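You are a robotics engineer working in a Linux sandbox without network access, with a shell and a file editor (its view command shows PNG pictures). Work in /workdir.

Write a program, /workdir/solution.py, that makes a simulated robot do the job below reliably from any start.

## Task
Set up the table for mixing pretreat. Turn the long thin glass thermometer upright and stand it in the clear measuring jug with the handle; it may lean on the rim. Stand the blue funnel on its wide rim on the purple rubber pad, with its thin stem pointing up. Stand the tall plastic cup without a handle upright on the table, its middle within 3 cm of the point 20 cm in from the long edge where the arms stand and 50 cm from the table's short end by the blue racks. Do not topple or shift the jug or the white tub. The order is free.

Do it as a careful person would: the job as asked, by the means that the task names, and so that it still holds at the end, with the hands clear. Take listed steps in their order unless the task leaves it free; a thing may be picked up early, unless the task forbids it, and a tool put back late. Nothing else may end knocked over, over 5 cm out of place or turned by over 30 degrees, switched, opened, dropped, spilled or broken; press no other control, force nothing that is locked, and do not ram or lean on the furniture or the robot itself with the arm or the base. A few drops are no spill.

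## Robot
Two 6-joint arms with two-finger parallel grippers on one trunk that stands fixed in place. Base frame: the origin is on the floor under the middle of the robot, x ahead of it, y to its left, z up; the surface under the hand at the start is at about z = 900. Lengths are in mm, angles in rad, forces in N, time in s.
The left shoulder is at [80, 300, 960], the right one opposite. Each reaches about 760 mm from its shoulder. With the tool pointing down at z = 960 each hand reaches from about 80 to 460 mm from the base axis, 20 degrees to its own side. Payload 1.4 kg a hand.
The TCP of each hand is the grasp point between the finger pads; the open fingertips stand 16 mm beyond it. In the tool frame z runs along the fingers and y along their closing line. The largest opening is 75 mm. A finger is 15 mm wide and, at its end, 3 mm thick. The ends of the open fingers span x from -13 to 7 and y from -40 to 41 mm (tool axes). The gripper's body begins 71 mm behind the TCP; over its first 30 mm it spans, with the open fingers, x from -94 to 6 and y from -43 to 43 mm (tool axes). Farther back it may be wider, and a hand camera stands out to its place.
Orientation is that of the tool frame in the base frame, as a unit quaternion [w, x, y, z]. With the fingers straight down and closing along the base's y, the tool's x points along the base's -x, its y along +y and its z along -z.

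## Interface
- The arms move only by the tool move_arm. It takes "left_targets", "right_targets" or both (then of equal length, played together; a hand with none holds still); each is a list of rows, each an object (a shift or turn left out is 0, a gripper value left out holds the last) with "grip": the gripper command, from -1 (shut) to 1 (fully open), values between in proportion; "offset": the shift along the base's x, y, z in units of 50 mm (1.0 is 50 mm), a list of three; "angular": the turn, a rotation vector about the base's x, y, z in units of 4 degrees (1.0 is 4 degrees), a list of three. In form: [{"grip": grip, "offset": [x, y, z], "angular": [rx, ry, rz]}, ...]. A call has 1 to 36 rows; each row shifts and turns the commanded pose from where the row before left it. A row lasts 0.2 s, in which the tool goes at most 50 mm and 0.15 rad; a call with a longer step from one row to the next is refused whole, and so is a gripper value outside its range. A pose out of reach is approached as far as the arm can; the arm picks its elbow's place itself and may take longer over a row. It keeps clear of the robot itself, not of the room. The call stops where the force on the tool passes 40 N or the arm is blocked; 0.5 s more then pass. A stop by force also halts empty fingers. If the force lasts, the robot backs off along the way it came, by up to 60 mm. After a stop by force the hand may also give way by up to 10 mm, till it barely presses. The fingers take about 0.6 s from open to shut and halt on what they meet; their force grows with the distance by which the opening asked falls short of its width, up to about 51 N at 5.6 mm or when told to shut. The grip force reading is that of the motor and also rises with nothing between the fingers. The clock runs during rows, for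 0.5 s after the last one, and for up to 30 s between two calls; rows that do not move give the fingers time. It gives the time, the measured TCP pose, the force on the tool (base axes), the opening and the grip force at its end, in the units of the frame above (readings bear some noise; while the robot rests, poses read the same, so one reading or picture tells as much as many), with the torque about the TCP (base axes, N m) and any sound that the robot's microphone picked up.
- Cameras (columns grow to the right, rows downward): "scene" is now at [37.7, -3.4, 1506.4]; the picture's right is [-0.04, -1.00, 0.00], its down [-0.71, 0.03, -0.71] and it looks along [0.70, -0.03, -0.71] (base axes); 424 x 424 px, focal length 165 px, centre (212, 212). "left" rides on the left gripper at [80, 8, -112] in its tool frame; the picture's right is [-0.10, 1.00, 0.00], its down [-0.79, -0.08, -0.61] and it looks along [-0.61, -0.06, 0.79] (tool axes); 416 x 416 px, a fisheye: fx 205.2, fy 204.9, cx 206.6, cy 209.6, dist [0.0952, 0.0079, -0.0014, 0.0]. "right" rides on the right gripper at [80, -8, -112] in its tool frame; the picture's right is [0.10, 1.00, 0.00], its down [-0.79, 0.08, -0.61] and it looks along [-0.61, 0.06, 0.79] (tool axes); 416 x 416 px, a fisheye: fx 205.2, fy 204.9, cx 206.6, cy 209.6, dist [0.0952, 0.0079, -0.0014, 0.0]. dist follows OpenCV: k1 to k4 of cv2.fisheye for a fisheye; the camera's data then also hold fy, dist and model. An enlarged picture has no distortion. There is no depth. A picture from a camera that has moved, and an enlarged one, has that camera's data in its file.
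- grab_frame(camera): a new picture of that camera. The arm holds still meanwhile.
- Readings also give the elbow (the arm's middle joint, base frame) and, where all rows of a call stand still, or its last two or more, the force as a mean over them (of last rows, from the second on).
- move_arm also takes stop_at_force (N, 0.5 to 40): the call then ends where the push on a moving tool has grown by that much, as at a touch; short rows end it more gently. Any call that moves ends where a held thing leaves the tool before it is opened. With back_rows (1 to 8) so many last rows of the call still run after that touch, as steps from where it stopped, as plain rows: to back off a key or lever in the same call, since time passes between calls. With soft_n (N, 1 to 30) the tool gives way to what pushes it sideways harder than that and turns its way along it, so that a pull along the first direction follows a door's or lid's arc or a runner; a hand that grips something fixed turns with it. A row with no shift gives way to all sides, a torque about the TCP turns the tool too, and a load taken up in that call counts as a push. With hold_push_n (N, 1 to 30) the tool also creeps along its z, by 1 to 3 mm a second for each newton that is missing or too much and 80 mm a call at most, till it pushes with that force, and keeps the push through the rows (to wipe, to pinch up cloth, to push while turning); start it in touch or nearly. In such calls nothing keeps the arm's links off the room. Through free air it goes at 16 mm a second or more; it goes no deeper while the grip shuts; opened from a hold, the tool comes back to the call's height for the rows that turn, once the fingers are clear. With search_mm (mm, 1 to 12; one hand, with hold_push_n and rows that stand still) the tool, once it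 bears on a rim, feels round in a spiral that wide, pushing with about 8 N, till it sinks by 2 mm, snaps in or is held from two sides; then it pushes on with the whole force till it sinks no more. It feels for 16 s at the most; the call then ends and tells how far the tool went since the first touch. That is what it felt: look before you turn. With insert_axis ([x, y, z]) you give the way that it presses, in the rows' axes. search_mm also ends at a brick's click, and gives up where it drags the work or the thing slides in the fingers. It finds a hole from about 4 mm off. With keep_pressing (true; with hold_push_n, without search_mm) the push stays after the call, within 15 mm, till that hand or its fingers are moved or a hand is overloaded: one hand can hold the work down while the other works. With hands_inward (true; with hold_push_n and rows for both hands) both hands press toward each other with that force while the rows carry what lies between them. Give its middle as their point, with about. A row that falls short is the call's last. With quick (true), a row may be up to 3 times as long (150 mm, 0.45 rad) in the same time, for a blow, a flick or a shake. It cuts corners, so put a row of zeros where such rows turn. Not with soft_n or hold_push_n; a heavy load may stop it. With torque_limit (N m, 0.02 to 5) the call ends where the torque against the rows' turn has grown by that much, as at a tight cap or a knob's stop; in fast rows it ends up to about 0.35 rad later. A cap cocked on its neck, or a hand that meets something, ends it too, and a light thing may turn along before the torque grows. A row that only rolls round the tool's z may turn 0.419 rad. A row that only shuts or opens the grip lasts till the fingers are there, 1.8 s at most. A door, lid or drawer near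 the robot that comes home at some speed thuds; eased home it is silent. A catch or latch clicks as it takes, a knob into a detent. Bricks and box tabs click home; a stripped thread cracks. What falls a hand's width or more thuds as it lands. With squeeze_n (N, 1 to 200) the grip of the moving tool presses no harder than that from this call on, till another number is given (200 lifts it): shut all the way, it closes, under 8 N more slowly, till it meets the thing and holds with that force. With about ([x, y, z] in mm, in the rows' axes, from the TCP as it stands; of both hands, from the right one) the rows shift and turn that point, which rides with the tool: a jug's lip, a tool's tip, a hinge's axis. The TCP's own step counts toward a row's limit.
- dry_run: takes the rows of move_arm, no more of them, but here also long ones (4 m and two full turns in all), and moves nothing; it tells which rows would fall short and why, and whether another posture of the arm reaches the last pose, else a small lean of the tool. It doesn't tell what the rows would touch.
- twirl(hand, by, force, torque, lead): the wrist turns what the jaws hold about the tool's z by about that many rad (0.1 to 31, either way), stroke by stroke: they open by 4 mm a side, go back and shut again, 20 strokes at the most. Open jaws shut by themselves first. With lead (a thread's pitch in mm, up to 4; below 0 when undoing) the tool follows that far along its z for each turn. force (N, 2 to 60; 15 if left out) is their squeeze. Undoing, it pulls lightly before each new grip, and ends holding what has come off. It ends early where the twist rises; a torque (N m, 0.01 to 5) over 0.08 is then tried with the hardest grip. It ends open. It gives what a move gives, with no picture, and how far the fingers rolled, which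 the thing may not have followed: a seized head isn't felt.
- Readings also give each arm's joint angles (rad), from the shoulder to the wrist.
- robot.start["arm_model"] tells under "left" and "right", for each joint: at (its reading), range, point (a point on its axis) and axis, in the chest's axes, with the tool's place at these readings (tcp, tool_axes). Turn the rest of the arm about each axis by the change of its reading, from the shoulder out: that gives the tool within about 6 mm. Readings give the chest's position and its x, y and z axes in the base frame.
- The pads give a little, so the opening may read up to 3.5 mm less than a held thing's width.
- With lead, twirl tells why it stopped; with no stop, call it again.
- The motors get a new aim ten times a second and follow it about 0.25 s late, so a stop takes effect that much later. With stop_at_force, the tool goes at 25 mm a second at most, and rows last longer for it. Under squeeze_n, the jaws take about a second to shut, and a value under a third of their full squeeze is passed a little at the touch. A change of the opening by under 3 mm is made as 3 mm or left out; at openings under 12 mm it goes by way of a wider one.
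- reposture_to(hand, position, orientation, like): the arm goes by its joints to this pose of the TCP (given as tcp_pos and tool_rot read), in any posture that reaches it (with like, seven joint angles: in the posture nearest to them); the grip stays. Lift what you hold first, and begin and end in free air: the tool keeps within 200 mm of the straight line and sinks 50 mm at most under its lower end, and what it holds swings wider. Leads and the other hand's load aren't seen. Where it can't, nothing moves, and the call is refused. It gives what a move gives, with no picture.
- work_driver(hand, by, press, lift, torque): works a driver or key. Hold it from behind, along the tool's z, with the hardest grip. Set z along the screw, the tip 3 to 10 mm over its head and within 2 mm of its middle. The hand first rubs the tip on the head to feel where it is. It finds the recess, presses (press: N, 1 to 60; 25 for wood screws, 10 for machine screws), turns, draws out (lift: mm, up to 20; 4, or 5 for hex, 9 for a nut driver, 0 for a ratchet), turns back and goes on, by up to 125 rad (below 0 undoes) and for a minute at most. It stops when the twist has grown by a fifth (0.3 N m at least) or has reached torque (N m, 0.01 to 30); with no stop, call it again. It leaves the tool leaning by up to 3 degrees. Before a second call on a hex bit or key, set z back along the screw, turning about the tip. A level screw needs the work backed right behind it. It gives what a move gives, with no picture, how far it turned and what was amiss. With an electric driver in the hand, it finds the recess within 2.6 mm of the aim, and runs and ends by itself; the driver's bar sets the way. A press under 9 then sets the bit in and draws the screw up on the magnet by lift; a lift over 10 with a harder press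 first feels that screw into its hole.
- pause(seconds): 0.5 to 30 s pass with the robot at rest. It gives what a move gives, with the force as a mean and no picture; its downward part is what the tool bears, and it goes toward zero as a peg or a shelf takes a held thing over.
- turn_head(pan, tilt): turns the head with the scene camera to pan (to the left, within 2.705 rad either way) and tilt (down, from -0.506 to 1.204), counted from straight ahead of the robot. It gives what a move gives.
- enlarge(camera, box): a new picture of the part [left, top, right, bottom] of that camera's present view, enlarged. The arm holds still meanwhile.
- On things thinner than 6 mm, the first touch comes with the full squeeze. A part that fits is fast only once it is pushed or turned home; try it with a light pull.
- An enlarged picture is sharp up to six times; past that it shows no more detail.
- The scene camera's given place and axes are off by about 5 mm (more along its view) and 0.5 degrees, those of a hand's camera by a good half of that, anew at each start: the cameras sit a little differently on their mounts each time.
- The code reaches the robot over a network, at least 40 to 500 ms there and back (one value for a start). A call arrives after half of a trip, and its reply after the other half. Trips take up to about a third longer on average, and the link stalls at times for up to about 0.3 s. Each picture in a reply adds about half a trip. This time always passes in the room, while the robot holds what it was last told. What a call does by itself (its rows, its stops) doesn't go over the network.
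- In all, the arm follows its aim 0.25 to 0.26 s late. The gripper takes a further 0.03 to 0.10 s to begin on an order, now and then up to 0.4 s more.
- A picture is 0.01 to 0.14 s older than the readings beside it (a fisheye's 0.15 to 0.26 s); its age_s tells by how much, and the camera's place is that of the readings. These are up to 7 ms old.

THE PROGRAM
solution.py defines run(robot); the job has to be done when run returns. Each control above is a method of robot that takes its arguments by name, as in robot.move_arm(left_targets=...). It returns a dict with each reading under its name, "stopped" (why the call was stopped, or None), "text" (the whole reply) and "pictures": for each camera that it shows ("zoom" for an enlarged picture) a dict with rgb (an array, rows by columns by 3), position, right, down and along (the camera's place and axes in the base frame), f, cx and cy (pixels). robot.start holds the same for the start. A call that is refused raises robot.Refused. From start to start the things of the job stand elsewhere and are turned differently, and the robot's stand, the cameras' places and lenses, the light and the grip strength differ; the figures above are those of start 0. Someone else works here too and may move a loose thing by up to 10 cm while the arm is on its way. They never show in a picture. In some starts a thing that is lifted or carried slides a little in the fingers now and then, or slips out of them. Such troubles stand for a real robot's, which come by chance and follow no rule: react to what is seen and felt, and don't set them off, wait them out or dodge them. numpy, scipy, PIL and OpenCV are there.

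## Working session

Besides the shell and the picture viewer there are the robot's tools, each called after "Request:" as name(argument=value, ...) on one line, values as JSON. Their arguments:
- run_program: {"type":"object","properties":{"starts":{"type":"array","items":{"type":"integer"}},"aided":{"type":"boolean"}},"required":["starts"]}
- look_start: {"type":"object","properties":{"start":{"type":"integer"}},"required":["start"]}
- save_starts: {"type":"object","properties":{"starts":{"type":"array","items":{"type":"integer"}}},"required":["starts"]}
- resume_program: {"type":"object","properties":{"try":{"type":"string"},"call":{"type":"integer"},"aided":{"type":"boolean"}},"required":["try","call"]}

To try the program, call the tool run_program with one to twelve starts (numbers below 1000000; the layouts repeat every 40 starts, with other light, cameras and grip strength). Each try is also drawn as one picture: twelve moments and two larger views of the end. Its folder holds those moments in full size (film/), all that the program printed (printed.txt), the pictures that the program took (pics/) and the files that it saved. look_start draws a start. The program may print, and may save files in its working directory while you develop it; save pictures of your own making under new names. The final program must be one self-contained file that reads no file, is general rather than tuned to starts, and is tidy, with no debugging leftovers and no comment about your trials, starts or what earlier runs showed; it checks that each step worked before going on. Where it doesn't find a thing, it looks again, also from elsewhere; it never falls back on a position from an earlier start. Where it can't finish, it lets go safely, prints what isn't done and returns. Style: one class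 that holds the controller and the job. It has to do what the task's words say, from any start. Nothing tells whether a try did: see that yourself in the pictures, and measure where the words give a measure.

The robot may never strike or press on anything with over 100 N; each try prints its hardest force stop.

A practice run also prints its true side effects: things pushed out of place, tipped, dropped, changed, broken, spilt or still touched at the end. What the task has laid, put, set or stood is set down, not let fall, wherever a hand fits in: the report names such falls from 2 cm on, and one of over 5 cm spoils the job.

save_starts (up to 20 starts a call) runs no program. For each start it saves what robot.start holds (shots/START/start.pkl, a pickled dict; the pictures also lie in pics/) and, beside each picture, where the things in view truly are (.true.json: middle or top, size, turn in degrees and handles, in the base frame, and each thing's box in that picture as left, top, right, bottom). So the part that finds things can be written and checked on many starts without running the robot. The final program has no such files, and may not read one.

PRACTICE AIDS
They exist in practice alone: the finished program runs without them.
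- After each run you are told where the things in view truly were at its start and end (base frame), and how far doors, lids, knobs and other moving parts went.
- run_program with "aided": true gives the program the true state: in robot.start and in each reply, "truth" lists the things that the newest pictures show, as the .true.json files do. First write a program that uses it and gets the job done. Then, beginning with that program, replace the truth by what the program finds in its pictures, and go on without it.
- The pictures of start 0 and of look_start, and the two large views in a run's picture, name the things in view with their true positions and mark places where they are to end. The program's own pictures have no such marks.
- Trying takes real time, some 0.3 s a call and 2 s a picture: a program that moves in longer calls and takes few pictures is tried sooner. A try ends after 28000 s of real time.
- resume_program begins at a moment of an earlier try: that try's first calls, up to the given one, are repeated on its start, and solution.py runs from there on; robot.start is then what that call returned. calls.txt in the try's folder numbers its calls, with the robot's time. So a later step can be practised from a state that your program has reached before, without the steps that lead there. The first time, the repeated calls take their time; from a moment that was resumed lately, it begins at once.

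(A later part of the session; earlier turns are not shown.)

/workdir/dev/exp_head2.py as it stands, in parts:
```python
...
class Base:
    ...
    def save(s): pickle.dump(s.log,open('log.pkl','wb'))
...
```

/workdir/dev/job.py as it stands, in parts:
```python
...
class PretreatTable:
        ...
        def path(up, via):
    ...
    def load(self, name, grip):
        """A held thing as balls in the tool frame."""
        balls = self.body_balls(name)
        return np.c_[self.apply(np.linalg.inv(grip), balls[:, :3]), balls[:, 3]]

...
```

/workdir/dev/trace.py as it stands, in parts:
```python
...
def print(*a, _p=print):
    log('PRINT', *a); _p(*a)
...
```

```bash
cd /workdir && ls runs/043_start2030/pics | grep png | tr '\n' ' '; python3 - <<'E'
from PIL import Image
import glob,os
fs=sorted(glob.glob('runs/043_start2026/pics/*_left.png'))
print(fs)
sel=[f for f in fs if os.path.basename(f)[:3] in('184','187','195')]
im=Image.new('RGB',(416*3,416))
for i,f in enumerate(sel): im.paste(Image.open(f),(416*i,0))
im.save('dev/v1.png')
E
```

```text
000_left.png 000_right.png 000_scene.png 012_scene.png 013_zoom.png 014_zoom.png 015_zoom.png 017_left.png 022_right.png 026_zoom.png 027_zoom.png 028_zoom.png 029_zoom.png 030_zoom.png 031_zoom.png 032_zoom.png 033_zoom.png 034_zoom.png 035_zoom.png 036_zoom.png 037_zoom.png 038_zoom.png 041_left.png 043_left.png 046_left.png 053_left.png 055_left.png 065_zoom.png 066_zoom.png 067_zoom.png 072_left.png 074_left.png 083_left.png 085_left.png 098_zoom.png 099_zoom.png 100_zoom.png 104_left.png 106_left.png 110_left.png 126_zoom.png 127_zoom.png 128_zoom.png 133_right.png 135_right.png 140_right.png 151_zoom.png 152_zoom.png 153_zoom.png 158_right.png 160_right.png 166_right.png 178_zoom.png 179_zoom.png 180_zoom.png 183_left.png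 186_left.png 191_left.png 208_zoom.png 209_zoom.png 210_zoom.png 213_left.png 217_left.png 227_left.png 229_left.png 241_zoom.png 242_zoom.png 243_zoom.png 247_right.png 250_right.png 256_right.png 262_zoom.png 274_zoom.png 275_zoom.png 276_zoom.png 280_right.png 282_right.png 286_right.png 290_zoom.png 303_zoom.png 304_zoom.png 305_zoom.png 309_right.png 311_right.png 315_right.png 319_zoom.png 330_zoom.png 331_zoom.png 332_zoom.png 335_right.png 339_right.png 342_right.png 347_right.png 352_zoom.png 365_zoom.png 366_zoom.png 367_zoom.png 370_right.png 374_right.png 376_right.png 380_right.png 389_zoom.png 390_zoom.png 391_zoom.png 395_right.png 399_right.png 405_right.png 409_zoom.png 421_zoom.png 422_zoom.png 423_zoom.png 426_right.png 429_right.png 433_right.png 439_zoom.png 453_zoom.png 454_zoom.png 455_zoom.png 458_right.png 461_right.png 467_right.png 472_zoom.png 484_zoom.png 485_zoom.png 486_zoom.png ['runs/043_start2026/pics/000_left.png', 'runs/043_start2026/pics/017_left.png', 'runs/043_start2026/pics/032_left.png', 'runs/043_start2026/pics/035_left.png', 'runs/043_start2026/pics/044_left.png', 'runs/043_start2026/pics/080_left.png', 'runs/043_start2026/pics/083_left.png', 'runs/043_start2026/pics/094_left.png', 'runs/043_start2026/pics/096_left.png', 'runs/043_start2026/pics/113_left.png', 'runs/043_start2026/pics/115_left.png', 'runs/043_start2026/pics/120_left.png', 'runs/043_start2026/pics/184_left.png', 'runs/043_start2026/pics/187_left.png', 'runs/043_start2026/pics/195_left.png', 'runs/043_start2026/pics/229_left.png', 'runs/043_start2026/pics/232_left.png', 'runs/043_start2026/pics/234_left.png']
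```

View /workdir/dev/v1.png

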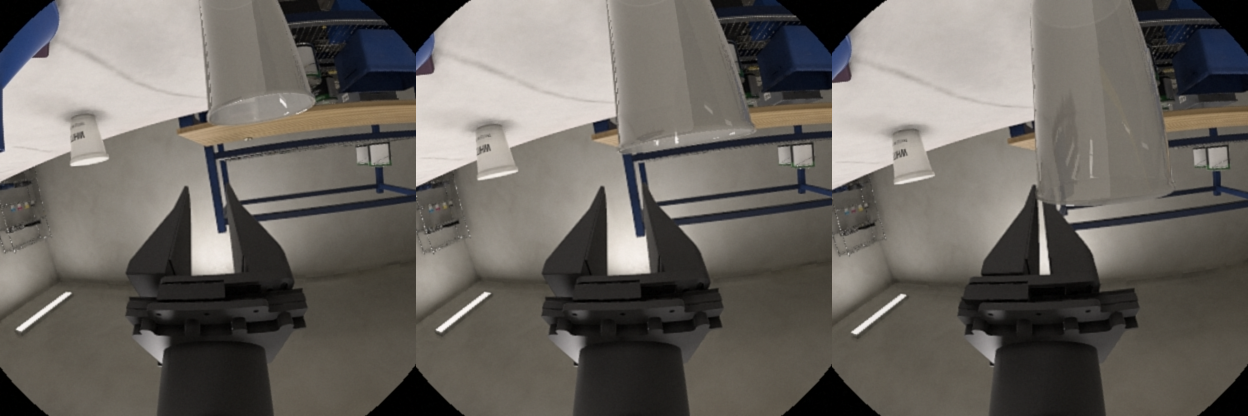

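```bash
cd /workdir && python3 - <<'E'
from PIL import Image
sel=['262','290','319','352','409','472']
im=Image.new('RGB',(420*3,420*2))
for i,f in enumerate(sel): im.paste(Image.open(f'runs/043_start2030/pics/{f}_zoom.png').resize((420,420)),(420*(i%3),420*(i//3)))
im.save('dev/v1.png')
E
```

```text
(no output)
```

View /workdir/dev/v1.png

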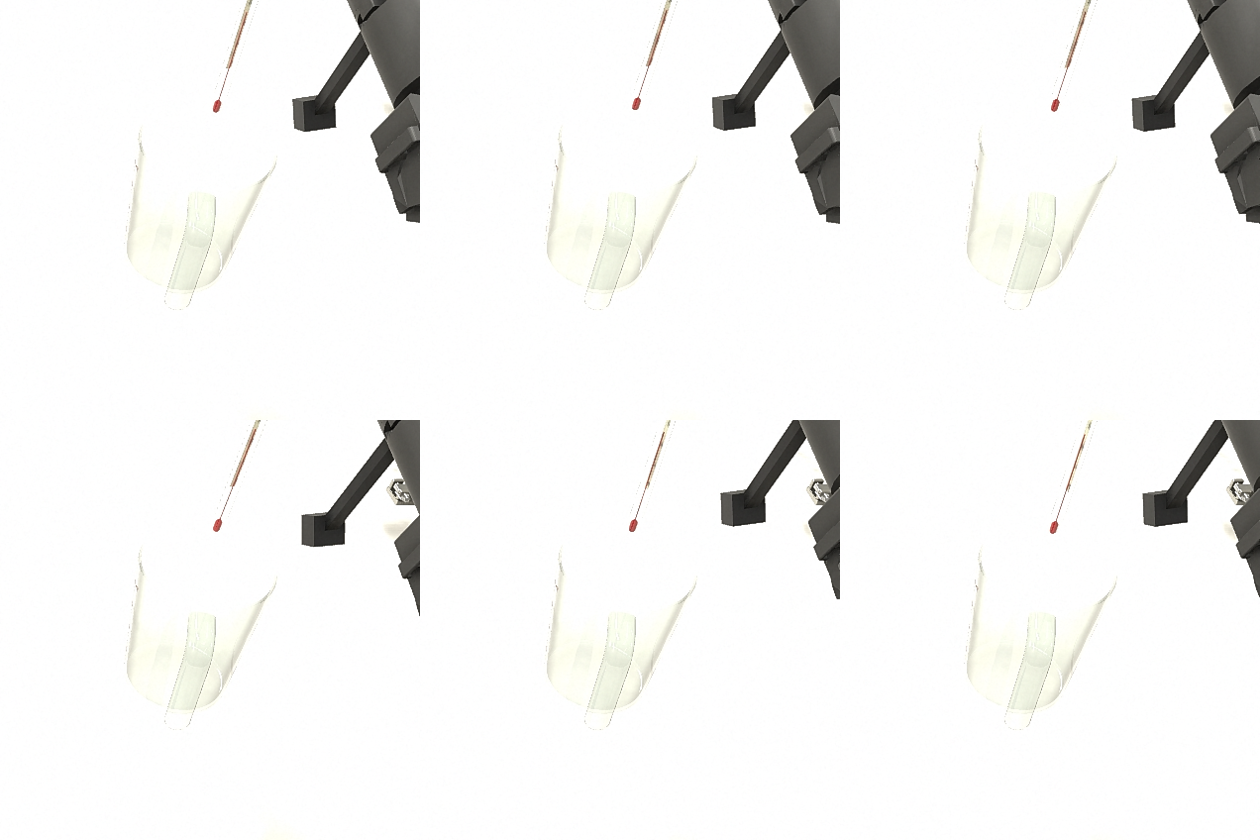

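```bash
cd /workdir && cat src/e_plan.py
```

```text
    # ------------------------------------------------------------------ grips
    # A grip is the tool's pose in the thing's own frame; each comes with a cost that is low for a sure one.

    def facing(self, tilt):
        """The tool pointing along x and down by that many degrees, closing sideways, its camera underneath."""
        return self.turn(1, np.radians(90.0 + tilt))

    def cup_grips(self):
        """The cup is wider than the jaws open, so it is pinched by its wall, one finger inside the rim."""
        for side, tilt in itertools.product((1, -1), (15, 18, 22, 26, 32, 40, 50, 60, 70)):
            slope = np.tan(np.radians(tilt))
            depth = min(17.0, 30 * slope)
            corner = [(depth / slope - min(depth * slope, 13)) / 2, 0, -depth]
            wall = self.shift([0, side * 47.3, 140]) @ self.turn(0, -side * np.radians(5))
            pose = wall @ self.shift(corner) @ self.facing(tilt) @ self.shift([-6.5, 0, -16])
            yield pose, (17 - depth) ** 2 / 8 + abs(tilt - 45) / 60

    def funnel_grips(self):
        """The funnel is taken by its stem."""
        for tilt, short in itertools.product((0, 4, 8, 14, 22, 32, 45, 60, 75), (2, 9)):
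            height = 106 + max(0, 10 - tilt)
            pose = self.shift([0, 0, height]) @ self.facing(tilt) @ self.shift([0, 0, -short])
            yield pose, abs(tilt - 30) / 30 + (short / 4) ** 2

    def rod_grips(self):
        """The thermometer is taken from above, with the fingertips down on the table."""
        choices = (45, 90, 150, 205, 230, 255), (40, 50, 62, 75, 90, 103), (-8, 0, 8), (0, np.pi)
        for at, tilt, lean, flip in itertools.product(*choices):
            sine, cosine = np.sin(np.radians(tilt)), np.cos(np.radians(tilt))
            beyond = 16 - (ROD_RADIUS - 0.5 - 6.5 * abs(cosine)) / sine
            pose = (self.shift([at, 0, 0]) @ self.turn(0, np.radians(lean)) @ self.turn(2, flip)
                    @ self.facing(tilt) @ self.shift([0, 0, -beyond]))
            yield pose, ((tilt - 90) / 25) ** 2 + abs(lean) / 6 + ((at - 190) / 75) ** 2

    def frames_at(self, name, place):
        """The frames that a thing can be given at a place on the table; a turned thing can face any way."""
        if name == 'rod':
            return (self.shift(place[0]) @ self.turn(2, np.arctan2(place[1][1], place[1][0])))[None]
        return self.shift(place) @ self.turn(2, np.radians(np.arange(-120.0, 121.0, 5.0)))

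    def frames_in_jug(self, jug):
        """The frames of the thermometer standing in the jug, leaning a little toward the nearest part of the rim."""
        toward, spin = (a.ravel() for a in np.meshgrid(np.arange(8) * np.pi / 4, np.arange(24) * np.pi / 12))
        return (self.shift(jug + JUG_FLOOR * UP) @ self.turn(2, toward) @ self.shift([ROD_OFF_MIDDLE, 0, 0])
                @ self.turn(1, ROD_LEAN - np.pi / 2) @ self.turn(0, spin))

    def approach(self, name, hand, pose):
        """Where the open hand waits before it takes a thing at that pose, and where it goes after letting go."""
        if name == 'cup':
            return self.shift(28 * UP) @ pose @ self.shift([0, 0, -14])
        if name == 'funnel':
            return self.shift(6 * UP) @ pose @ self.shift([0, 0, -42])
        return self.drawn_back(hand, pose, 40, 10)

    def lifted(self, name, hand, pose):
        return self.drawn_back(hand, pose, CARRY_LIFT[name], 0.4 * CARRY_LIFT[name])

    def key_poses(self, name, hand, frames, grips, in_jug):
        """The tool at a thing, with the fingers withdrawn from it, and with the thing lifted."""
        at = frames @ grips
        if in_jug:
            inward = -ROD_OFF_MIDDLE * self.unit(frames[..., :3, 0] * [1, 1, 0])
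            return at, at @ self.shift([0, 0, -85]), self.shift(inward + OVER_JUG * UP) @ at
        return at, self.approach(name, hand, at), self.lifted(name, hand, at)

    def effort(self, hand, q, cylinders, opening):
        """The cost of each series of postures (q by step, series and joint); inf where the arm lacks reach or room."""
        costs, reached = np.full(q.shape[1], np.inf), ~np.isnan(q).any((0, 2))
        q = q[:, reached]
        gap = self.clearance(hand, q, cylinders, opening).min(0)
        strain = self.strain(q).max(0).sum(-1)
        twist = np.maximum(0.8 - q[0, :, 2], 0) + q[0, :, 4] ** 2 + 0.1 * q[0, :, 5] ** 2
        costs[reached] = np.where(gap > 6, (np.maximum(30 - gap, 0) / 12) ** 2 + strain + twist, np.inf)
        return costs

    def rate(self, name, hand, frames, grips, cylinders, in_jug=False):
        """For each grip, the cost of using it in the best of the frames (inf if in none), and that frame."""
        costs = np.full((len(grips), len(frames)), np.inf)
        g, f = np.nonzero(~np.isnan(self.joints_for(hand, frames @ grips[:, None])[..., 0]))
        q = np.stack([self.joints_for(hand, pose) for pose in self.key_poses(name, hand, frames[f], grips[g], in_jug)])
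        costs[g, f] = self.effort(hand, q, cylinders, OPENING[name])
        return costs.min(1), frames[costs.argmin(1)]

    # ------------------------------------------------------------------ planning
    # A transfer names a thing, a hand, a grip, the thing's frames 'from' and 'to', and its new place.
    # A place is a foot on the table; for the thermometer and the pad it is a point and a direction.

    def room_for(self, name, place, scene, *skip):
        """How much room a thing has at a place on the table."""
        balls = self.body_balls(name)
        centres = self.apply(self.frames_at(name, place)[0], balls[:, :3])
        to_edge = np.inf if skip else self.edge_gap(centres).min()
        return min(self.gaps(centres, balls[:, 3], self.obstacles(scene, name, *skip)), to_edge)

    def destination(self, name, scene):
        """Where a thing is to end, or None while that place is taken."""
        if name == 'rod':
            return (scene['jug'], UP) if 'jug' in scene else None
        if name == 'funnel':
            free = 'pad' in scene and self.room_for(name, scene['pad'][0], scene, 'pad') > 0
            return scene['pad'][0] if free else None
        spot = self.on_table(SPOT_IN, SPOT_ALONG)
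        nearby = [spot] + list(spot + 12 * self.heading(np.arange(8) * np.pi / 4))
        return next((place for place in nearby if self.room_for(name, place, scene) > 10), None)

    def stopovers(self, name, scene):
        """Free places where a thing can be set down for a new grip or for the other hand, the handiest first."""
        if name == 'rod':
            ways = self.heading(np.arange(12) * np.pi / 6)
            places = [(p + ROD_RADIUS * UP - 200 * way, way) for p in self.grid(60, 60) for way in ways]
            costs = [np.linalg.norm(held - self.mount('right')) + 0.5 * np.linalg.norm(held - self.mount('left'))
                     - 80 * way @ self.heading(self.bearing('right', held))
                     for held, way in ((end + 220 * way, way) for end, way in places)]
        else:
            places = self.grid(85, 45)
            costs = [sum(abs(np.linalg.norm(p - self.mount(hand)) - 520) for hand in SIDE)
                     + 0.3 * np.linalg.norm(p - scene[name]) for p in places]
        order = np.argsort(costs + 75 * np.array([self.brink(name, place) for place in places]))
        return (places[k] for k in order if self.room_for(name, places[k], scene) > 35)

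    def brink(self, name, place):
        """A cost for a place so near the table's edge that the thing could go over if it slipped there."""
        middle = place[0] + ROD_LENGTH / 2 * place[1] if name == 'rod' else place
        return max(115 - self.edge_gap(middle), 0) / 25

    @staticmethod
    def stands(name, place):
        """Whether this is the thermometer, and upright."""
        return name == 'rod' and place[1][2] > 0.5

    def site(self, name, place, scene):
        """The rating of every grip of either hand on a thing at that place."""
        in_jug = self.stands(name, place)
        frames = self.frames_in_jug(place[0]) if in_jug else self.frames_at(name, place)
        cylinders = self.obstacles(scene, name)
        return {hand: self.rate(name, hand, frames, self.grips[name], cylinders, in_jug) for hand in SIDE}

    def transfers(self, name, source, target, place):
        """The cheapest transfer of each hand between two rated sites."""
        options = []
        for hand in SIDE:
            costs = source[hand][0] + target[hand][0] + self.grip_costs[name] + self.mistrust[name, hand]
            k = costs.argmin()
            options.append({'cost': costs[k], 'name': name, 'hand': hand, 'number': k, 'grip': self.grips[name][k],
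                            'from': source[hand][1][k], 'to': target[hand][1][k], 'place': place})
        return sorted((t for t in options if np.isfinite(t['cost'])), key=lambda t: t['cost'])

    def load(self, name, grip):
        """A held thing as balls in the tool frame."""
        balls = self.body_balls(name)
        return np.c_[self.apply(np.linalg.inv(grip), balls[:, :3]), balls[:, 3]]

    def carry_path(self, transfer, scene):
        """Joint angles from the lifted thing to above its new place, or None."""
        name, hand, grip = transfer['name'], transfer['hand'], transfer['grip']
        start = self.key_poses(name, hand, transfer['from'], grip, False)[2]
        end = self.key_poses(name, hand, transfer['to'], grip, self.stands(name, transfer['place']))[2]
        cylinders, load = self.obstacles(scene, name), self.load(name, grip)
        if name == 'rod':
            return self.low_path(hand, self.joints_for(hand, start), self.joints_for(hand, end), cylinders, load)
        return self.level_path(hand, start, end, cylinders, load)

    def toll(self, transfer, scene):
        """What the ways to, with and from the thing add to a transfer's cost; inf where one of them is blocked.

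        A transfer with no place is a rake, whose way is sought once the thermometer is in the hand.
        """
        name, hand, grip = transfer['name'], transfer['hand'], transfer['grip']
        if transfer['place'] is None:
            return 0.0
        in_jug = self.stands(name, transfer['place'])
        after = {**scene, name: transfer['place']}
        for frame, things, standing in ((transfer['from'], scene, False), (transfer['to'], after, in_jug)):
            waiting = self.joints_for(hand, self.key_poses(name, hand, frame, grip, standing)[1])
            if self.free_path(hand, self.home(hand), waiting, self.obstacles(things), OPENING[name]) is None:
                return np.inf
        path = self.carry_path(transfer, scene)
        if path is None:
            return np.inf
        return 0.0 if in_jug else np.ptp(self.tool_pose(hand, path)[:, 2, 3]) / 40

    def route(self, name, scene, target, place):
        """The cost of bringing a thing to a rated site, directly or by way of a stopover, and the first transfer."""
        source, best = self.site(name, scene[name], scene), (np.inf, None)
        for direct in self.transfers(name, source, target, place):
            if direct['cost'] < best[0]:
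                best = min(best, (direct['cost'] + self.toll(direct, scene), direct), key=lambda route: route[0])
        ends_reached = all(any(np.isfinite(site[hand][0]).any() for hand in SIDE) for site in (source, target))
        if best[0] < STOPOVER_COST + 3 or not ends_reached:
            return best
        routes = []
        for stop in itertools.islice(self.stopovers(name, scene), 60):
            middle, repeats = self.site(name, stop, scene), sum(np.allclose(stop, used) for used in self.laid[name])
            extra = STOPOVER_COST + self.brink(name, stop) + 4 * repeats
            legs = zip(self.transfers(name, source, middle, stop), self.transfers(name, middle, target, place)[:1])
            routes += [(first['cost'] + second['cost'] + extra, first, second) for first, second in legs]
            if len(routes) > 8:
                break
        for cost, first, second in sorted(routes, key=lambda route: route[0])[:4]:
            if cost < best[0]:
                cost += self.toll(first, scene)
            if cost < best[0]:
                cost += self.toll(second, {**scene, name: first['place']})
            if cost < best[0]:
                best = cost, first
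        return best

    def best_order(self, names, scene, known):
        """The cost of the best order in which to place these things (100 for each left out), and its first transfer."""
        if names not in known:
            options = [(100.0 * len(names), None)]
            for name in names:
                place = self.destination(name, scene)
                if place is None:
                    continue
                cost, first = self.route(name, scene, self.site(name, place, scene), place)
                if np.isfinite(cost):
                    rest = tuple(n for n in names if n != name)
                    after = self.best_order(rest, {**scene, name: place}, known)[0]
                    options.append((cost + after + 0.5 * len(rest) * (name == 'rod'), first))
            known[names] = min(options, key=lambda option: option[0])
        return known[names]

    def next_transfer(self, names):
        """The transfer to make now, or None.

        Where things are in the way, it makes do with less room round the jug, or sets one aside, even a placed one.
        """
        options = [self.best_order(names, self.scene, {})]
        if options[0][0] >= 100 and self.handle is None and 'jug' in self.scene:
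            self.handle = self.find_handle(self.view_round(self.scene['jug'], 150, 145), self.scene['jug'])
            return self.next_transfer(names)
        for name in (*names, *(name for name in ('cup', 'funnel') if self.is_done(name))):
            if min(cost for cost, _ in options) < 100:
                break
            source = self.site(name, self.scene[name], self.scene)
            places = list(itertools.islice(self.stopovers(name, self.scene), 120))
            asides = (t for place in places[::8]
                      for t in self.transfers(name, source, self.site(name, place, self.scene), place)[:1])
            unplaced = names if name in names else (*names, name)
            for first in itertools.islice((t for t in asides if np.isfinite(self.toll(t, self.scene))), 5):
                after = self.best_order(unplaced, {**self.scene, name: first['place']}, {})[0]
                options.append((first['cost'] + STOPOVER_COST + after, first))
                if after < 100:
                    break
        return min(options, key=lambda option: option[0])[1]

    def sweep_poses(self, name, hand, side, slant, overlap):
        """Poses of shut fingers that come beside a thing and push it sideways and nearer; and where it ends."""
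        (radius, height), foot, stroke = SWEPT_AT[name], self.scene[name], 2.0 * overlap - 14
        drawn = overlap - 0.8 * stroke
        track = np.array([(-60, -16), (overlap, -10), (overlap, 1), (drawn, stroke), (drawn - 60, stroke - 20)])
        frame = self.shift(foot) @ self.turn(2, self.bearing(hand, foot) + side * slant)
        tips = self.shift(np.c_[track[:, 0], side * (track[:, 1] - radius), np.full(len(track), height)])
        poses = frame @ tips @ self.facing(5) @ self.turn(2, side * np.pi / 2) @ self.shift([-7, 0, -16])
        return poses, self.apply(frame, stroke * np.array([[-0.33, side, 0]]))[0]

    def best_sweep(self, name, hand, sides):
        """The sweep of this hand that brings a thing the most nearer and leaves it room, or None."""
        cylinders, foot, options = self.obstacles(self.scene, name), self.scene[name], []
        for side, slant, overlap in itertools.product(sides, np.radians(np.arange(-9, 20, 3)), range(14, 46, 2)):
            poses, place = self.sweep_poses(name, hand, side, slant, overlap)
            q = self.joints_for(hand, poses)
            if not np.isnan(q).any() and self.clearance(hand, q, cylinders, 0).min() > 8:
                room = min(self.room_for(name, p, self.scene) for p in (place, (foot + place) / 2))
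                gain = np.linalg.norm(foot - self.mount(hand)) - np.linalg.norm(place - self.mount(hand))
                if room > 10 and gain > 2:
                    worth = gain * min(room + 20, 70)
                    options.append({'worth': worth, 'name': name, 'hand': hand, 'side': side, 'poses': poses})
        return max(options, key=lambda sweep: sweep['worth'], default=None)

    def next_sweep(self, names):
        """A sweep for one of these things that stands too far off for a sure grip, or None."""
        for name in names:
            distance, hand = self.remoteness(self.scene[name])
            sweep = self.best_sweep(name, hand, (1, -1)) if FAR[name] < distance < self.sweep_limit[name] else None
            if sweep is not None:
                return sweep
        return None

    def rakes(self, name, hand):
        """Ways for the level thermometer to slide in slanted behind a thing, draw it nearer and back off.

        Gives the thermometer's frames on the way, a cost that falls with the gain, and where the thing ends.
        """
        (radius, height), foot = SWEPT_AT[name], self.scene[name]
        scene = {other: place for other, place in self.scene.items() if other != 'rod'}
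        balls, cylinders = self.body_balls('rod'), self.obstacles(scene, name, 'rod')
        ends = [self.turn(2, np.pi), self.shift([-ROD_LENGTH, 0, 0])]
        for side, slant, stroke in itertools.product((1, -1), np.radians((25, 35, 45, 55)), (50, 90, 130)):
            frame, drawn = self.shift(foot) @ self.turn(2, self.bearing(hand, foot) + side * slant), 0.27 * stroke
            tips = np.array([(-70, -35), (45, -35), (45, -5), (45 - drawn, stroke - 5), (25 - drawn, stroke - 40)])
            track = frame @ self.shift(np.c_[tips[:, 0], side * (tips[:, 1] - radius), np.full(len(tips), height)])
            passed = np.array([(-drawn, stroke, 0), (0, stroke, 0), (-drawn / 2, stroke / 2, 0)])
            places = self.apply(frame, passed * [1, side, 1])
            room = min(self.room_for(name, place, scene, 'rod') for place in places)
            if room > 12 and self.gaps(self.apply(track @ ends[0], balls[:, :3]), balls[:, 3], cylinders).min() > 25:
                cost = max(self.remoteness(places[0])[0] - FAR[name], -20) / 12 + max(40 - room, 0) / 10
                for end, spin in itertools.product(ends, np.radians((-90, -75, -60, 60, 75, 90))):
                    yield track @ end @ self.turn(0, spin), cost, places[0]

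    def rate_rakes(self, name, hand, grips):
        """For each grip on the thermometer, the cost of the best rake (inf if there is none), and that rake."""
        rakes, costs = list(self.rakes(name, hand)), [np.full(len(grips), np.inf)]
        cylinders = self.obstacles(self.scene, 'rod')
        for track, cost, _ in rakes:
            costs.append(cost + self.effort(hand, self.joints_for(hand, track[:, None] @ grips), cylinders, 10))
        return np.min(costs, 0), [[None, *rakes][k] for k in np.argmin(costs, 0)]

    def next_rake(self, names):
        """A transfer in which the thermometer rakes one of these things nearer, or is laid ready for that; or None."""
        for name in names:
            target = {hand: self.rate_rakes(name, hand, self.grips['rod']) for hand in SIDE}
            first = self.route('rod', self.scene, target, None)[1]
            if first is not None and first['place'] is None:
                return {**first, 'raked': name, 'place': self.scene['rod'], 'to': first['from']}
            if first is not None:
                return first
        return None
```

```bash
cd /workdir && python3 - <<'E'
from PIL import Image
import numpy as np, glob, json, os
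for f in sorted(glob.glob('runs/043_start2030/pics/*_zoom.png'))[:48]:
    a=np.asarray(Image.open(f).convert('RGB'),float); j=json.load(open(f[:-3]+'json'))
    g=a.mean(-1)
    print(os.path.basename(f),a.shape[0],'f',round(j['f']),round(j['cx']),round(j['cy']),'mean',round(g.mean()),'p50',round(np.median(g)),'p90',round(np.percentile(g,90)),'sat',round((a.min(-1)>=253).mean(),2))
E
python3 - <<'E'
from PIL import Image
import numpy as np, glob, json, os
os.chdir('/workdir')
for d in sorted(glob.glob('runs/04[023]_start*')):
    out=[]
    for f in sorted(glob.glob(d+'/pics/*_zoom.png')):
        a=np.asarray(Image.open(f).convert('RGB'))
        out.append((a.min(-1)>=252).mean())
    out=np.array(out)
    print(d[5:],len(out),'max sat',out.max().round(2),'n>0.2',(out>0.2).sum())
E
```

```text
013_zoom.png 424 f 490 212 212 mean 203 p50 254 p90 255 sat 0.52
014_zoom.png 424 f 490 584 212 mean 153 p50 165 p90 255 sat 0.14
015_zoom.png 424 f 490 -157 212 mean 195 p50 208 p90 255 sat 0.33
026_zoom.png 424 f 490 212 212 mean 212 p50 254 p90 255 sat 0.56
027_zoom.png 424 f 490 584 212 mean 152 p50 164 p90 255 sat 0.14
028_zoom.png 424 f 490 -157 212 mean 195 p50 208 p90 255 sat 0.33
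029_zoom.png 424 f 858 212 371 mean 226 p50 254 p90 255 sat 0.7
030_zoom.png 424 f 858 617 371 mean 165 p50 190 p90 255 sat 0.36
031_zoom.png 424 f 858 -188 371 mean 221 p50 254 p90 255 sat 0.57
032_zoom.png 424 f 858 1022 371 mean 144 p50 161 p90 221 sat 0.0
033_zoom.png 424 f 858 -593 371 mean 191 p50 215 p90 255 sat 0.29
034_zoom.png 424 f 858 212 58 mean 214 p50 254 p90 255 sat 0.55
035_zoom.png 424 f 858 617 58 mean 193 p50 199 p90 255 sat 0.43
036_zoom.png 424 f 858 -188 58 mean 207 p50 251 p90 255 sat 0.47
037_zoom.png 424 f 858 1022 58 mean 159 p50 172 p90 197 sat 0.01
038_zoom.png 424 f 858 -593 58 mean 185 p50 203 p90 254 sat 0.12
065_zoom.png 424 f 490 212 212 mean 212 p50 254 p90 255 sat 0.54
066_zoom.png 424 f 490 584 212 mean 152 p50 164 p90 255 sat 0.14
067_zoom.png 424 f 490 -157 212 mean 195 p50 208 p90 255 sat 0.33
098_zoom.png 424 f 490 212 212 mean 213 p50 254 p90 255 sat 0.55
099_zoom.png 424 f 490 584 212 mean 152 p50 163 p90 254 sat 0.13
100_zoom.png 424 f 490 -157 212 mean 195 p50 208 p90 255 sat 0.33
126_zoom.png 424 f 490 212 212 mean 213 p50 254 p90 255 sat 0.55
127_zoom.png 424 f 490 584 212 mean 152 p50 163 p90 254 sat 0.13
128_zoom.png 424 f 490 -157 212 mean 195 p50 208 p90 255 sat 0.33
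151_zoom.png 424 f 490 212 212 mean 213 p50 254 p90 255 sat 0.55
152_zoom.png 424 f 490 584 212 mean 152 p50 163 p90 254 sat 0.13
153_zoom.png 424 f 490 -157 212 mean 195 p50 208 p90 255 sat 0.33
178_zoom.png 424 f 490 212 212 mean 213 p50 254 p90 255 sat 0.55
179_zoom.png 424 f 490 584 212 mean 152 p50 163 p90 254 sat 0.13
180_zoom.png 424 f 490 -157 212 mean 195 p50 208 p90 255 sat 0.33
208_zoom.png 424 f 490 212 212 mean 213 p50 254 p90 255 sat 0.55
209_zoom.png 424 f 490 584 212 mean 152 p50 163 p90 254 sat 0.13
210_zoom.png 424 f 490 -157 212 mean 195 p50 208 p90 255 sat 0.33
241_zoom.png 424 f 490 212 212 mean 213 p50 254 p90 255 sat 0.55
242_zoom.png 424 f 490 584 212 mean 153 p50 164 p90 255 sat 0.16
243_zoom.png 424 f 490 -157 212 mean 195 p50 208 p90 255 sat 0.33
262_zoom.png 424 f 821 -46 244 mean 241 p50 255 p90 255 sat 0.85
274_zoom.png 424 f 490 212 212 mean 213 p50 254 p90 255 sat 0.55
275_zoom.png 424 f 490 584 212 mean 153 p50 163 p90 255 sat 0.16
276_zoom.png 424 f 490 -157 212 mean 195 p50 208 p90 255 sat 0.33
290_zoom.png 424 f 821 -46 244 mean 241 p50 255 p90 255 sat 0.85
303_zoom.png 424 f 490 212 212 mean 213 p50 254 p90 255 sat 0.55
304_zoom.png 424 f 490 584 212 mean 153 p50 163 p90 255 sat 0.16
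305_zoom.png 424 f 490 -157 212 mean 195 p50 208 p90 255 sat 0.33
319_zoom.png 424 f 821 -46 244 mean 241 p50 255 p90 255 sat 0.85
330_zoom.png 424 f 490 212 212 mean 213 p50 254 p90 255 sat 0.55
331_zoom.png 424 f 490 584 212 mean 153 p50 163 p90 255 sat 0.16
040_start2000 20 max sat 0.0 n>0.2 0
040_start2001 19 max sat 0.0 n>0.2 0
040_start2002 74 max sat 0.0 n>0.2 0
040_start2003 20 max sat 0.0 n>0.2 0
040_start2004 23 max sat 0.0 n>0.2 0
040_start2005 22 max sat 0.0 n>0.2 0
040_start2006 31 max sat 0.0 n>0.2 0
040_start2007 26 max sat 0.0 n>0.2 0
040_start2008 21 max sat 0.0 n>0.2 0
040_start2009 24 max sat 0.0 n>0.2 0
040_start2010 20 max sat 0.0 n>0.2 0
040_start2011 24 max sat 0.0 n>0.2 0
042_start2012 25 max sat 0.0 n>0.2 0
042_start2013 27 max sat 0.0 n>0.2 0
042_start2014 22 max sat 0.0 n>0.2 0
042_start2015 28 max sat 0.0 n>0.2 0
042_start2016 32 max sat 0.0 n>0.2 0
042_start2017 37 max sat 0.02 n>0.2 0
042_start2018 26 max sat 0.0 n>0.2 0
042_start2019 26 max sat 0.0 n>0.2 0
042_start2020 24 max sat 0.0 n>0.2 0
042_start2021 21 max sat 0.0 n>0.2 0
042_start2022 33 max sat 0.0 n>0.2 0
042_start2023 39 max sat 0.0 n>0.2 0
043_start2024 45 max sat 0.01 n>0.2 0
043_start2025 25 max sat 0.0 n>0.2 0
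043_start2026 49 max sat 0.0 n>0.2 0
043_start2027 20 max sat 0.0 n>0.2 0
043_start2028 36 max sat 0.0 n>0.2 0
043_start2029 29 max sat 0.0 n>0.2 0
043_start2030 68 max sat 0.89 n>0.2 48
043_start2031 20 max sat 0.0 n>0.2 0
043_start2032 33 max sat 0.0 n>0.2 0
043_start2033 47 max sat 0.0 n>0.2 0
043_start2034 23 max sat 0.0 n>0.2 0
043_start2035 29 max sat 0.0 n>0.2 0
```

```bash
cd /workdir && python3 - <<'E'
from PIL import Image
import numpy as np, glob, json, os, re
seen={}
for d in sorted(glob.glob('runs/0*_start*')):
    s=int(d.split('start')[1])
    if s in seen: continue
    fs=sorted(glob.glob(d+'/pics/*_zoom.png'))[:3]
    sc=sorted(glob.glob(d+'/pics/*_scene.png'))
    if not fs or len(sc)<2: continue
    a=np.asarray(Image.open(fs[0]).convert('RGB'),float); j=json.load(open(fs[0][:-3]+'json'))
    b=np.asarray(Image.open(sc[1]).convert('RGB'),float); k=json.load(open(sc[1][:-3]+'json'))
    seen[s]=(np.percentile(a.mean(-1),80),np.percentile(b[170:250,170:250].mean(-1),80),(a.max(-1)>=254).mean())
for s,v in sorted(seen.items(),key=lambda kv:-kv[1][0])[:14]: print(s,np.round(v,2))
print(len(seen), np.percentile([v[0] for v in seen.values()],[0,10,50,90]))
im=Image.new('RGB',(424*3,424))
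for i,f in enumerate(['012_scene','013_zoom','026_zoom']): im.paste(Image.open(f'runs/043_start2030/pics/{f}.png'),(424*i,0))
im.save('dev/v1.png')
E
```

```text
54 [255.   255.     0.54]
2030 [255.   255.     0.54]
16 [2.4300e+02 2.5033e+02 5.0000e-02]
117 [2.38e+02 2.51e+02 1.60e-01]
2005 [2.3267e+02 2.4933e+02 1.0000e-02]
22 [2.2933e+02 2.5500e+02 8.0000e-02]
9 [2.2867e+02 2.5267e+02 2.2000e-01]
5 [2.2833e+02 2.4067e+02 3.0000e-02]
2012 [2.2767e+02 2.5367e+02 3.0000e-02]
109 [225.67 254.33   0.  ]
10 [225.33 254.     0.  ]
29 [223.67 251.     0.  ]
42 [2.2267e+02 2.4467e+02 1.0000e-02]
1232 [222.67 249.33   0.  ]
123 [107.         167.         193.33333333 222.66666667]
```

View /workdir/dev/v1.png

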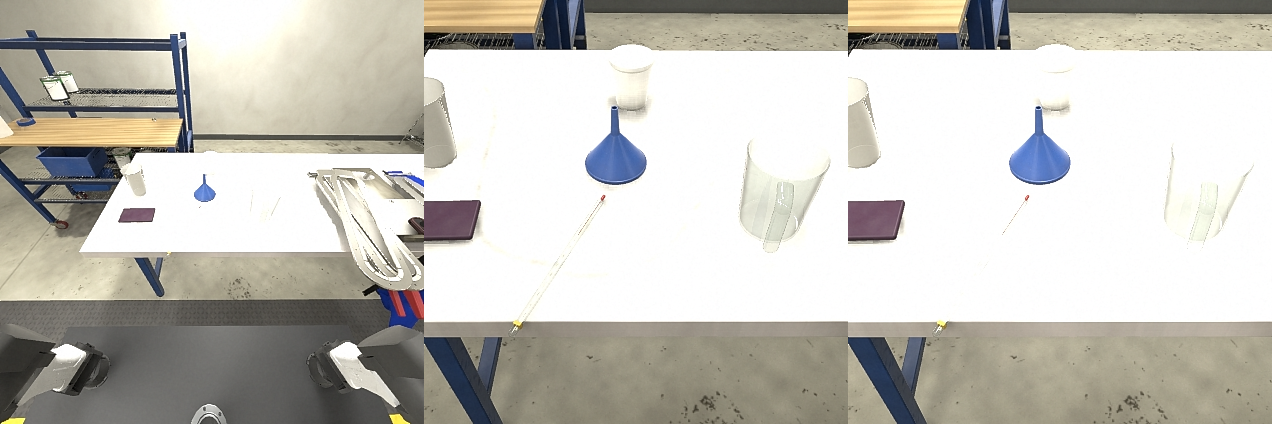

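```bash
cd /workdir && python3 - <<'E'
from PIL import Image
import numpy as np, glob, json, os, re, cv2
def load(f):
    a=np.asarray(Image.open(f).convert('RGB'),np.float32); j=json.load(open(f[:-3]+'json')); return a,j
def ratio(z,s):
    (a,j),(b,k)=z,s
    sc=k['f']/j['f']
    M=np.array([[sc,0,k['cx']-sc*j['cx']+(sc-1)/2],[0,sc,k['cy']-sc*j['cy']+(sc-1)/2]])
    w=cv2.warpAffine(cv2.GaussianBlur(a,(0,0),0.5/sc),M,b.shape[1::-1]).mean(-1); g=b.mean(-1)
    m=cv2.erode(((w>30)&(w<235)&(g>30)&(g<235)).astype(np.uint8),np.ones((3,3)))>0
    return (np.median(w[m]/g[m]) if m.sum()>10 else np.nan), m.sum()
for d in ('runs/043_start2030','runs/043_start2027','runs/042_start2012'):
    s=load(sorted(glob.glob(d+'/pics/*_scene.png'))[1])
    print(d, 'scene mean',s[0].mean().round(), {k:v for k,v in s[1].items() if k not in('position','right','down','along')})
    for f in sorted(glob.glob(d+'/pics/*_zoom.png'))[:22]:
        z=load(f); r,n=ratio(z,s)
        print('  ',os.path.basename(f),round(z[1]['f']),round(z[1]['cx']),round(z[1]['cy']),'mean',z[0].mean().round(),'ratio',round(float(r),3),n)
E
sed -n 8,28p runs/043_start2030/calls.txt
```

```text
runs/043_start2030 scene mean 163.0 {'f': 178.1, 'cx': 212.0, 'cy': 212.0, 'age_s': 0.042}
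   013_zoom.png 490 212 212 mean 203.0 ratio 0.811 7982
   014_zoom.png 490 584 212 mean 153.0 ratio 0.967 17375
   015_zoom.png 490 -157 212 mean 195.0 ratio 0.936 9195
   026_zoom.png 490 212 212 mean 212.0 ratio 0.935 8033
   027_zoom.png 490 584 212 mean 152.0 ratio 0.963 17374
   028_zoom.png 490 -157 212 mean 195.0 ratio 0.936 9192
   029_zoom.png 858 212 371 mean 226.0 ratio 0.959 1427
   030_zoom.png 858 617 371 mean 165.0 ratio 0.955 3312
   031_zoom.png 858 -188 371 mean 221.0 ratio 0.953 1848
   032_zoom.png 858 1022 371 mean 144.0 ratio 1.326 6231
   033_zoom.png 858 -593 371 mean 191.0 ratio 0.955 2790
   034_zoom.png 858 212 58 mean 214.0 ratio 0.929 2921
   035_zoom.png 858 617 58 mean 193.0 ratio 0.944 3715
   036_zoom.png 858 -188 58 mean 207.0 ratio 0.927 3096
   037_zoom.png 858 1022 58 mean 159.0 ratio 0.967 7284
   038_zoom.png 858 -593 58 mean 185.0 ratio 0.93 2686
   065_zoom.png 490 212 212 mean 212.0 ratio 0.935 7943
   066_zoom.png 490 584 212 mean 152.0 ratio 0.963 17202
   067_zoom.png 490 -157 212 mean 195.0 ratio 0.936 9199
   098_zoom.png 490 212 212 mean 213.0 ratio 0.935 7721
   099_zoom.png 490 584 212 mean 152.0 ratio 0.964 17204
   100_zoom.png 490 -157 212 mean 195.0 ratio 0.936 9199
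runs/043_start2027 scene mean 119.0 {'f': 196.6, 'cx': 212.0, 'cy': 212.0, 'age_s': 0.031}
   011_zoom.png 488 213 213 mean 154.0 ratio 0.858 24233
   012_zoom.png 488 526 213 mean 119.0 ratio 0.915 22721
   013_zoom.png 488 -99 213 mean 151.0 ratio 0.95 27121
   024_zoom.png 488 213 213 mean 171.0 ratio 0.951 24263
   025_zoom.png 488 526 213 mean 123.0 ratio 0.941 22730
   026_zoom.png 488 -99 213 mean 151.0 ratio 0.95 27121
   059_zoom.png 488 213 213 mean 173.0 ratio 0.952 24254
   060_zoom.png 488 526 213 mean 122.0 ratio 0.94 22724
   061_zoom.png 488 -99 213 mean 151.0 ratio 0.95 27121
   079_zoom.png 678 -62 96 mean 157.0 ratio 0.935 13759
   080_zoom.png 528 -72 360 mean 116.0 ratio 0.928 21548
   090_zoom.png 834 -110 178 mean 167.0 ratio 0.941 8727
   105_zoom.png 488 213 213 mean 173.0 ratio 0.951 24255
   106_zoom.png 488 526 213 mean 122.0 ratio 0.94 22722
   107_zoom.png 488 -99 213 mean 151.0 ratio 0.949 27121
   108_zoom.png 583 -68 178 mean 178.0 ratio 0.951 18690
   135_zoom.png 488 213 213 mean 172.0 ratio 0.95 24254
   136_zoom.png 488 526 213 mean 125.0 ratio 0.943 22721
   137_zoom.png 488 -99 213 mean 151.0 ratio 0.949 27121
   138_zoom.png 583 -68 178 mean 178.0 ratio 0.951 18690
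runs/042_start2012 scene mean 144.0 {'f': 207.9, 'cx': 212.0, 'cy': 212.0, 'age_s': 0.037}
   011_zoom.png 490 212 212 mean 181.0 ratio 0.812 10117
   012_zoom.png 490 499 212 mean 139.0 ratio 0.89 16925
   013_zoom.png 490 -73 212 mean 176.0 ratio 0.868 16758
   024_zoom.png 490 212 212 mean 189.0 ratio 0.856 10148
   025_zoom.png 490 499 212 mean 133.0 ratio 0.845 16749
   026_zoom.png 490 -73 212 mean 176.0 ratio 0.868 16758
   047_zoom.png 490 212 212 mean 189.0 ratio 0.857 10106
   048_zoom.png 490 499 212 mean 133.0 ratio 0.845 16758
   049_zoom.png 490 -73 212 mean 176.0 ratio 0.868 16758
   082_zoom.png 490 212 212 mean 190.0 ratio 0.855 9807
   083_zoom.png 490 499 212 mean 132.0 ratio 0.843 16738
   084_zoom.png 490 -73 212 mean 176.0 ratio 0.868 16758
   113_zoom.png 490 212 212 mean 190.0 ratio 0.855 9796
   114_zoom.png 490 499 212 mean 132.0 ratio 0.843 16768
   115_zoom.png 490 -73 212 mean 176.0 ratio 0.868 16758
   140_zoom.png 490 212 212 mean 190.0 ratio 0.856 9487
   141_zoom.png 490 499 212 mean 136.0 ratio 0.843 16409
   142_zoom.png 490 -73 212 mean 176.0 ratio 0.868 16758
   160_zoom.png 663 -140 121 mean 181.0 ratio 0.868 8663
   161_zoom.png 551 -138 374 mean 154.0 ratio 0.848 16095
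   170_zoom.png 873 -332 185 mean 158.0 ratio 0.855 4796
   182_zoom.png 490 212 212 mean 190.0 ratio 0.857 9481
8 19.4 s reposture_to
9 20.5 s turn_head
10 20.6 s grab_frame
11 20.8 s enlarge
12 20.9 s enlarge
13 21.1 s enlarge
14 25.0 s move_arm
15 25.1 s grab_frame
16 29.7 s move_arm
17 30.5 s reposture_to
18 34.4 s move_arm
19 34.5 s grab_frame
20 39.1 s move_arm
21 39.9 s reposture_to
22 40.0 s enlarge
23 40.2 s enlarge
24 40.3 s enlarge
25 42.1 s enlarge
26 42.2 s enlarge
27 42.3 s enlarge
28 42.5 s enlarge
```

```bash
cd /workdir && cat src/f_move.py; grep -n "def " src/d_kin.py
```

```text
    # ------------------------------------------------------------------ moving

    def read_pose(self, hand):
        w, x, y, z = self.reading[hand + '_tool_rot']
        pose = self.shift(self.reading[hand + '_tcp_pos'])
        pose[:3, :3] = Rotation.from_quat([x, y, z, w]).as_matrix()
        return pose

    def read_joints(self, hand):
        a, mirror = self.reading[hand + '_joint angles'], -SIDE[hand]
        return np.array([mirror * a[0], a[1], a[3], a[4], mirror * (a[5] - np.pi / 2), mirror * a[6]])

    def true_joints(self, hand):
        return self.read_joints(hand) + self.play[hand]

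    def true_pose(self, hand):
        return self.tool_pose(hand, self.true_joints(hand))

    @staticmethod
    def steps(poses):
        """The shifts and the turns (rotation vectors) from each pose to the next."""
        turns = Rotation.from_matrix(poses[1:, :3, :3] @ np.swapaxes(poses[:-1, :3, :3], 1, 2))
        return np.diff(poses[:, :3, 3], axis=0), turns.as_rotvec()

    def between(self, a, b, share):
        """The pose that lies this share of the way from a to b."""
        (offset,), (twist,) = self.steps(np.array([a, b]))
        pose = self.shift(a[:3, 3] + share * offset)
        pose[:3, :3] = Rotation.from_rotvec(share * twist).as_matrix() @ a[:3, :3]
        return pose

    def send(self, hand, rows, **options):
        self.reading = self.robot.move_arm(**{hand + '_targets': rows}, **options)
        if self.reading['stopped'] or 'out of reach' in self.reading['text']:
            self.aim[hand] = self.read_pose(hand)
            raise self.Trouble(f"the {hand} arm stopped: {self.reading['stopped'] or 'out of reach'}")

    def command(self, hand, poses, pace):
        """Leads the commanded pose through these poses, with a soft start and end, at that share of the top speed."""
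        poses = np.array([self.aim[hand], *poses])
        offsets, twists = self.steps(poses)
        lengths = np.maximum(np.linalg.norm(offsets, axis=1) / 50, np.linalg.norm(twists, axis=1) / 0.15) + 1e-9
        marks = np.append(0, lengths.cumsum())
        count = int(1.35 * marks[-1] / pace) + 1
        times = np.linspace(0, 1, count + 1)
        progress = times - 0.33 * np.sin(2 * np.pi * times) / (2 * np.pi)
        at = np.interp(marks[-1] * progress, marks, np.arange(len(poses)))
        legs = np.minimum(at.astype(int), len(poses) - 2)
        stops = np.array([self.between(poses[k], poses[k + 1], t - k) for k, t in zip(legs, at)])
        rows = [{'offset': (offset / 50).tolist(), 'angular': (np.degrees(twist) / 4).tolist()}
                for offset, twist in zip(*self.steps(stops))]
        self.aim[hand] = poses[-1]
        for first in range(0, count, 36):
            self.send(hand, rows[first:first + 36])

    def follow(self, hand, path, pace):
        """Moves along a path of true joint angles, leading the joints by a part of what friction holds them back."""
        if path is None:
            raise self.Trouble(f'no clear way for the {hand} arm')
        lead, aims = np.zeros(6), []
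        for before, q in zip(path, path[1:]):
            lead = np.clip(lead + q - before, -0.6 * JOINT_FRICTION, 0.6 * JOINT_FRICTION)
            aims.append(np.clip(q - self.play[hand] + lead, JOINT_LOW - 0.02, JOINT_HIGH + 0.02))
        self.command(hand, self.tool_pose(hand, np.array(aims)), pace)

    def reachable(self, hand, pose):
        return not np.isnan(self.joints_for(hand, pose)[0])

    def attainable(self, hand, pose):
        """The pose or, where it lies just beyond the arm, one close by that the arm gets to."""
        for back in (0, 3, -3, 6, -6, 10, -10, 15, -15):
            if self.reachable(hand, self.drawn_back(hand, pose, 0, back)):
                return self.drawn_back(hand, pose, 0, back)
        raise self.Trouble(f'a pose is beyond the {hand} arm')

    def slide(self, hand, pose, pace=0.25):
        """Moves the tool straight to a true pose nearby."""
        start, pose = self.true_pose(hand), self.attainable(hand, pose)
        path = self.joints_for(hand, np.array([self.between(start, pose, share) for share in np.linspace(0.1, 1, 10)]))
        self.follow(hand, np.vstack([self.true_joints(hand), path[~np.isnan(path[:, 0])]]), pace)

    def settle(self, hand, pose, tolerance=2.0, tries=4):
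        """Moves to a true pose nearby, and nudges each joint that friction leaves short of it."""
        pose = self.attainable(hand, pose)
        self.slide(hand, pose)
        wanted = self.joints_for(hand, pose)
        for _ in range(tries):
            if np.linalg.norm((self.true_pose(hand) - pose)[:3, 3]) < tolerance:
                break
            short = wanted - self.true_joints(hand)
            short -= FLEX * short[2] * np.clip(2.5 - 2.5 * wanted[2], 0, 1)
            aim = np.nan_to_num(self.joints_for(hand, self.aim[hand]) - self.read_joints(hand))
            way = np.sign(short) * (np.abs(short) > 0.0012)
            lead = np.where(way != 0, short + way * np.maximum(aim * way, 0.6 * JOINT_FRICTION), aim)
            aims = np.clip(self.read_joints(hand) + lead, JOINT_LOW - 0.02, JOINT_HIGH + 0.02)
            self.command(hand, [self.tool_pose(hand, aims)], 0.25)

    def open_to(self, hand, opening):
        self.send(hand, [{'grip': 2 * opening / MAX_OPENING - 1}, {}], squeeze_n=200)

    def shut(self, hand, force):
        self.send(hand, [{'grip': -1}] + [{}] * 6, squeeze_n=force)

    def width(self, hand):
        return self.reading[hand + '_width']

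    def fix_aim(self, hand):
        """Commands the pose that the hand is at outright, so that the commanded pose is known again."""
        pose = self.tool_pose(hand, self.read_joints(hand))
        x, y, z, w = Rotation.from_matrix(pose[:3, :3]).as_quat()
        self.reading = self.robot.reposture_to(hand=hand, position=pose[:3, 3].tolist(), orientation=[w, x, y, z])
        self.aim[hand] = pose

    def empty_path(self, hand, end):
        """Joint angles that take the empty hand from where it is to that posture, or None."""
        return self.free_path(hand, self.true_joints(hand), end, self.obstacles(self.scene), self.width(hand))

    def go_home(self, hand):
        """Takes the empty hand up and out of the way."""
        path = self.empty_path(hand, self.home(hand))
        if path is None:
            q = self.true_joints(hand)
            back = self.joints_for(hand, self.drawn_back(hand, self.true_pose(hand), 50, 50))
            path = self.through([q, q if np.isnan(back[0]) else back, np.append(q[0], HOME[1:]), self.home(hand)], 0.04)
        self.follow(hand, path, 0.9)
        self.fix_aim(hand)

    def wake(self):
        """Folds both arms back from the table and swings them out of the scene camera's view."""
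        for hand in SIDE:
            self.open_to(hand, 20)
            pose = self.read_pose(hand)
            if pose[2, 3] < 1000:
                self.command(hand, [self.drawn_back(hand, pose, 10, 45)], 0.6)
            start = self.read_joints(hand)
            shapes = [np.array([start[0], *shape, 0, 0]) for shape in (*FOLDED, HOME[1:4])]
            self.follow(hand, self.through([start, *shapes, self.home(hand)], 0.04), 0.9)
            self.fix_aim(hand)

4:    def turn(axis, angle):
14:    def shift(offset):
21:    def apply(pose, points):
25:    def mount(hand):
30:    def home(hand):
33:    def bearing(self, hand, points):
37:    def remoteness(self, point):
41:    def links(self, hand, q):
50:    def tool_pose(self, hand, q):
53:    def joints_for(self, hand, pose):
73:    def strain(q):
77:    def drawn_back(self, hand, pose, up, back):
83:    def cylinders_of(self, name, place):
96:    def obstacles(self, scene, *skip):
104:    def body_balls(name):
113:    def gaps(centres, radii, cylinders):
120:    def clearance(self, hand, q, cylinders, opening, load=None):
133:    def clearest(self, hand, paths, cylinders, opening, load=None):
149:    def through(stops, step):
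155:    def free_path(self, hand, start, end, cylinders, opening, load=None):
157:        def escapes(q):
163:        def length(stops):
174:    def low_path(self, hand, start, end, cylinders, load):
176:        def risk(q):
183:        def toil(bends):
202:    def level_path(self, hand, start, end, cylinders, load):
210:        def path(up, via):
224:    def grid(self, margin, step):
```

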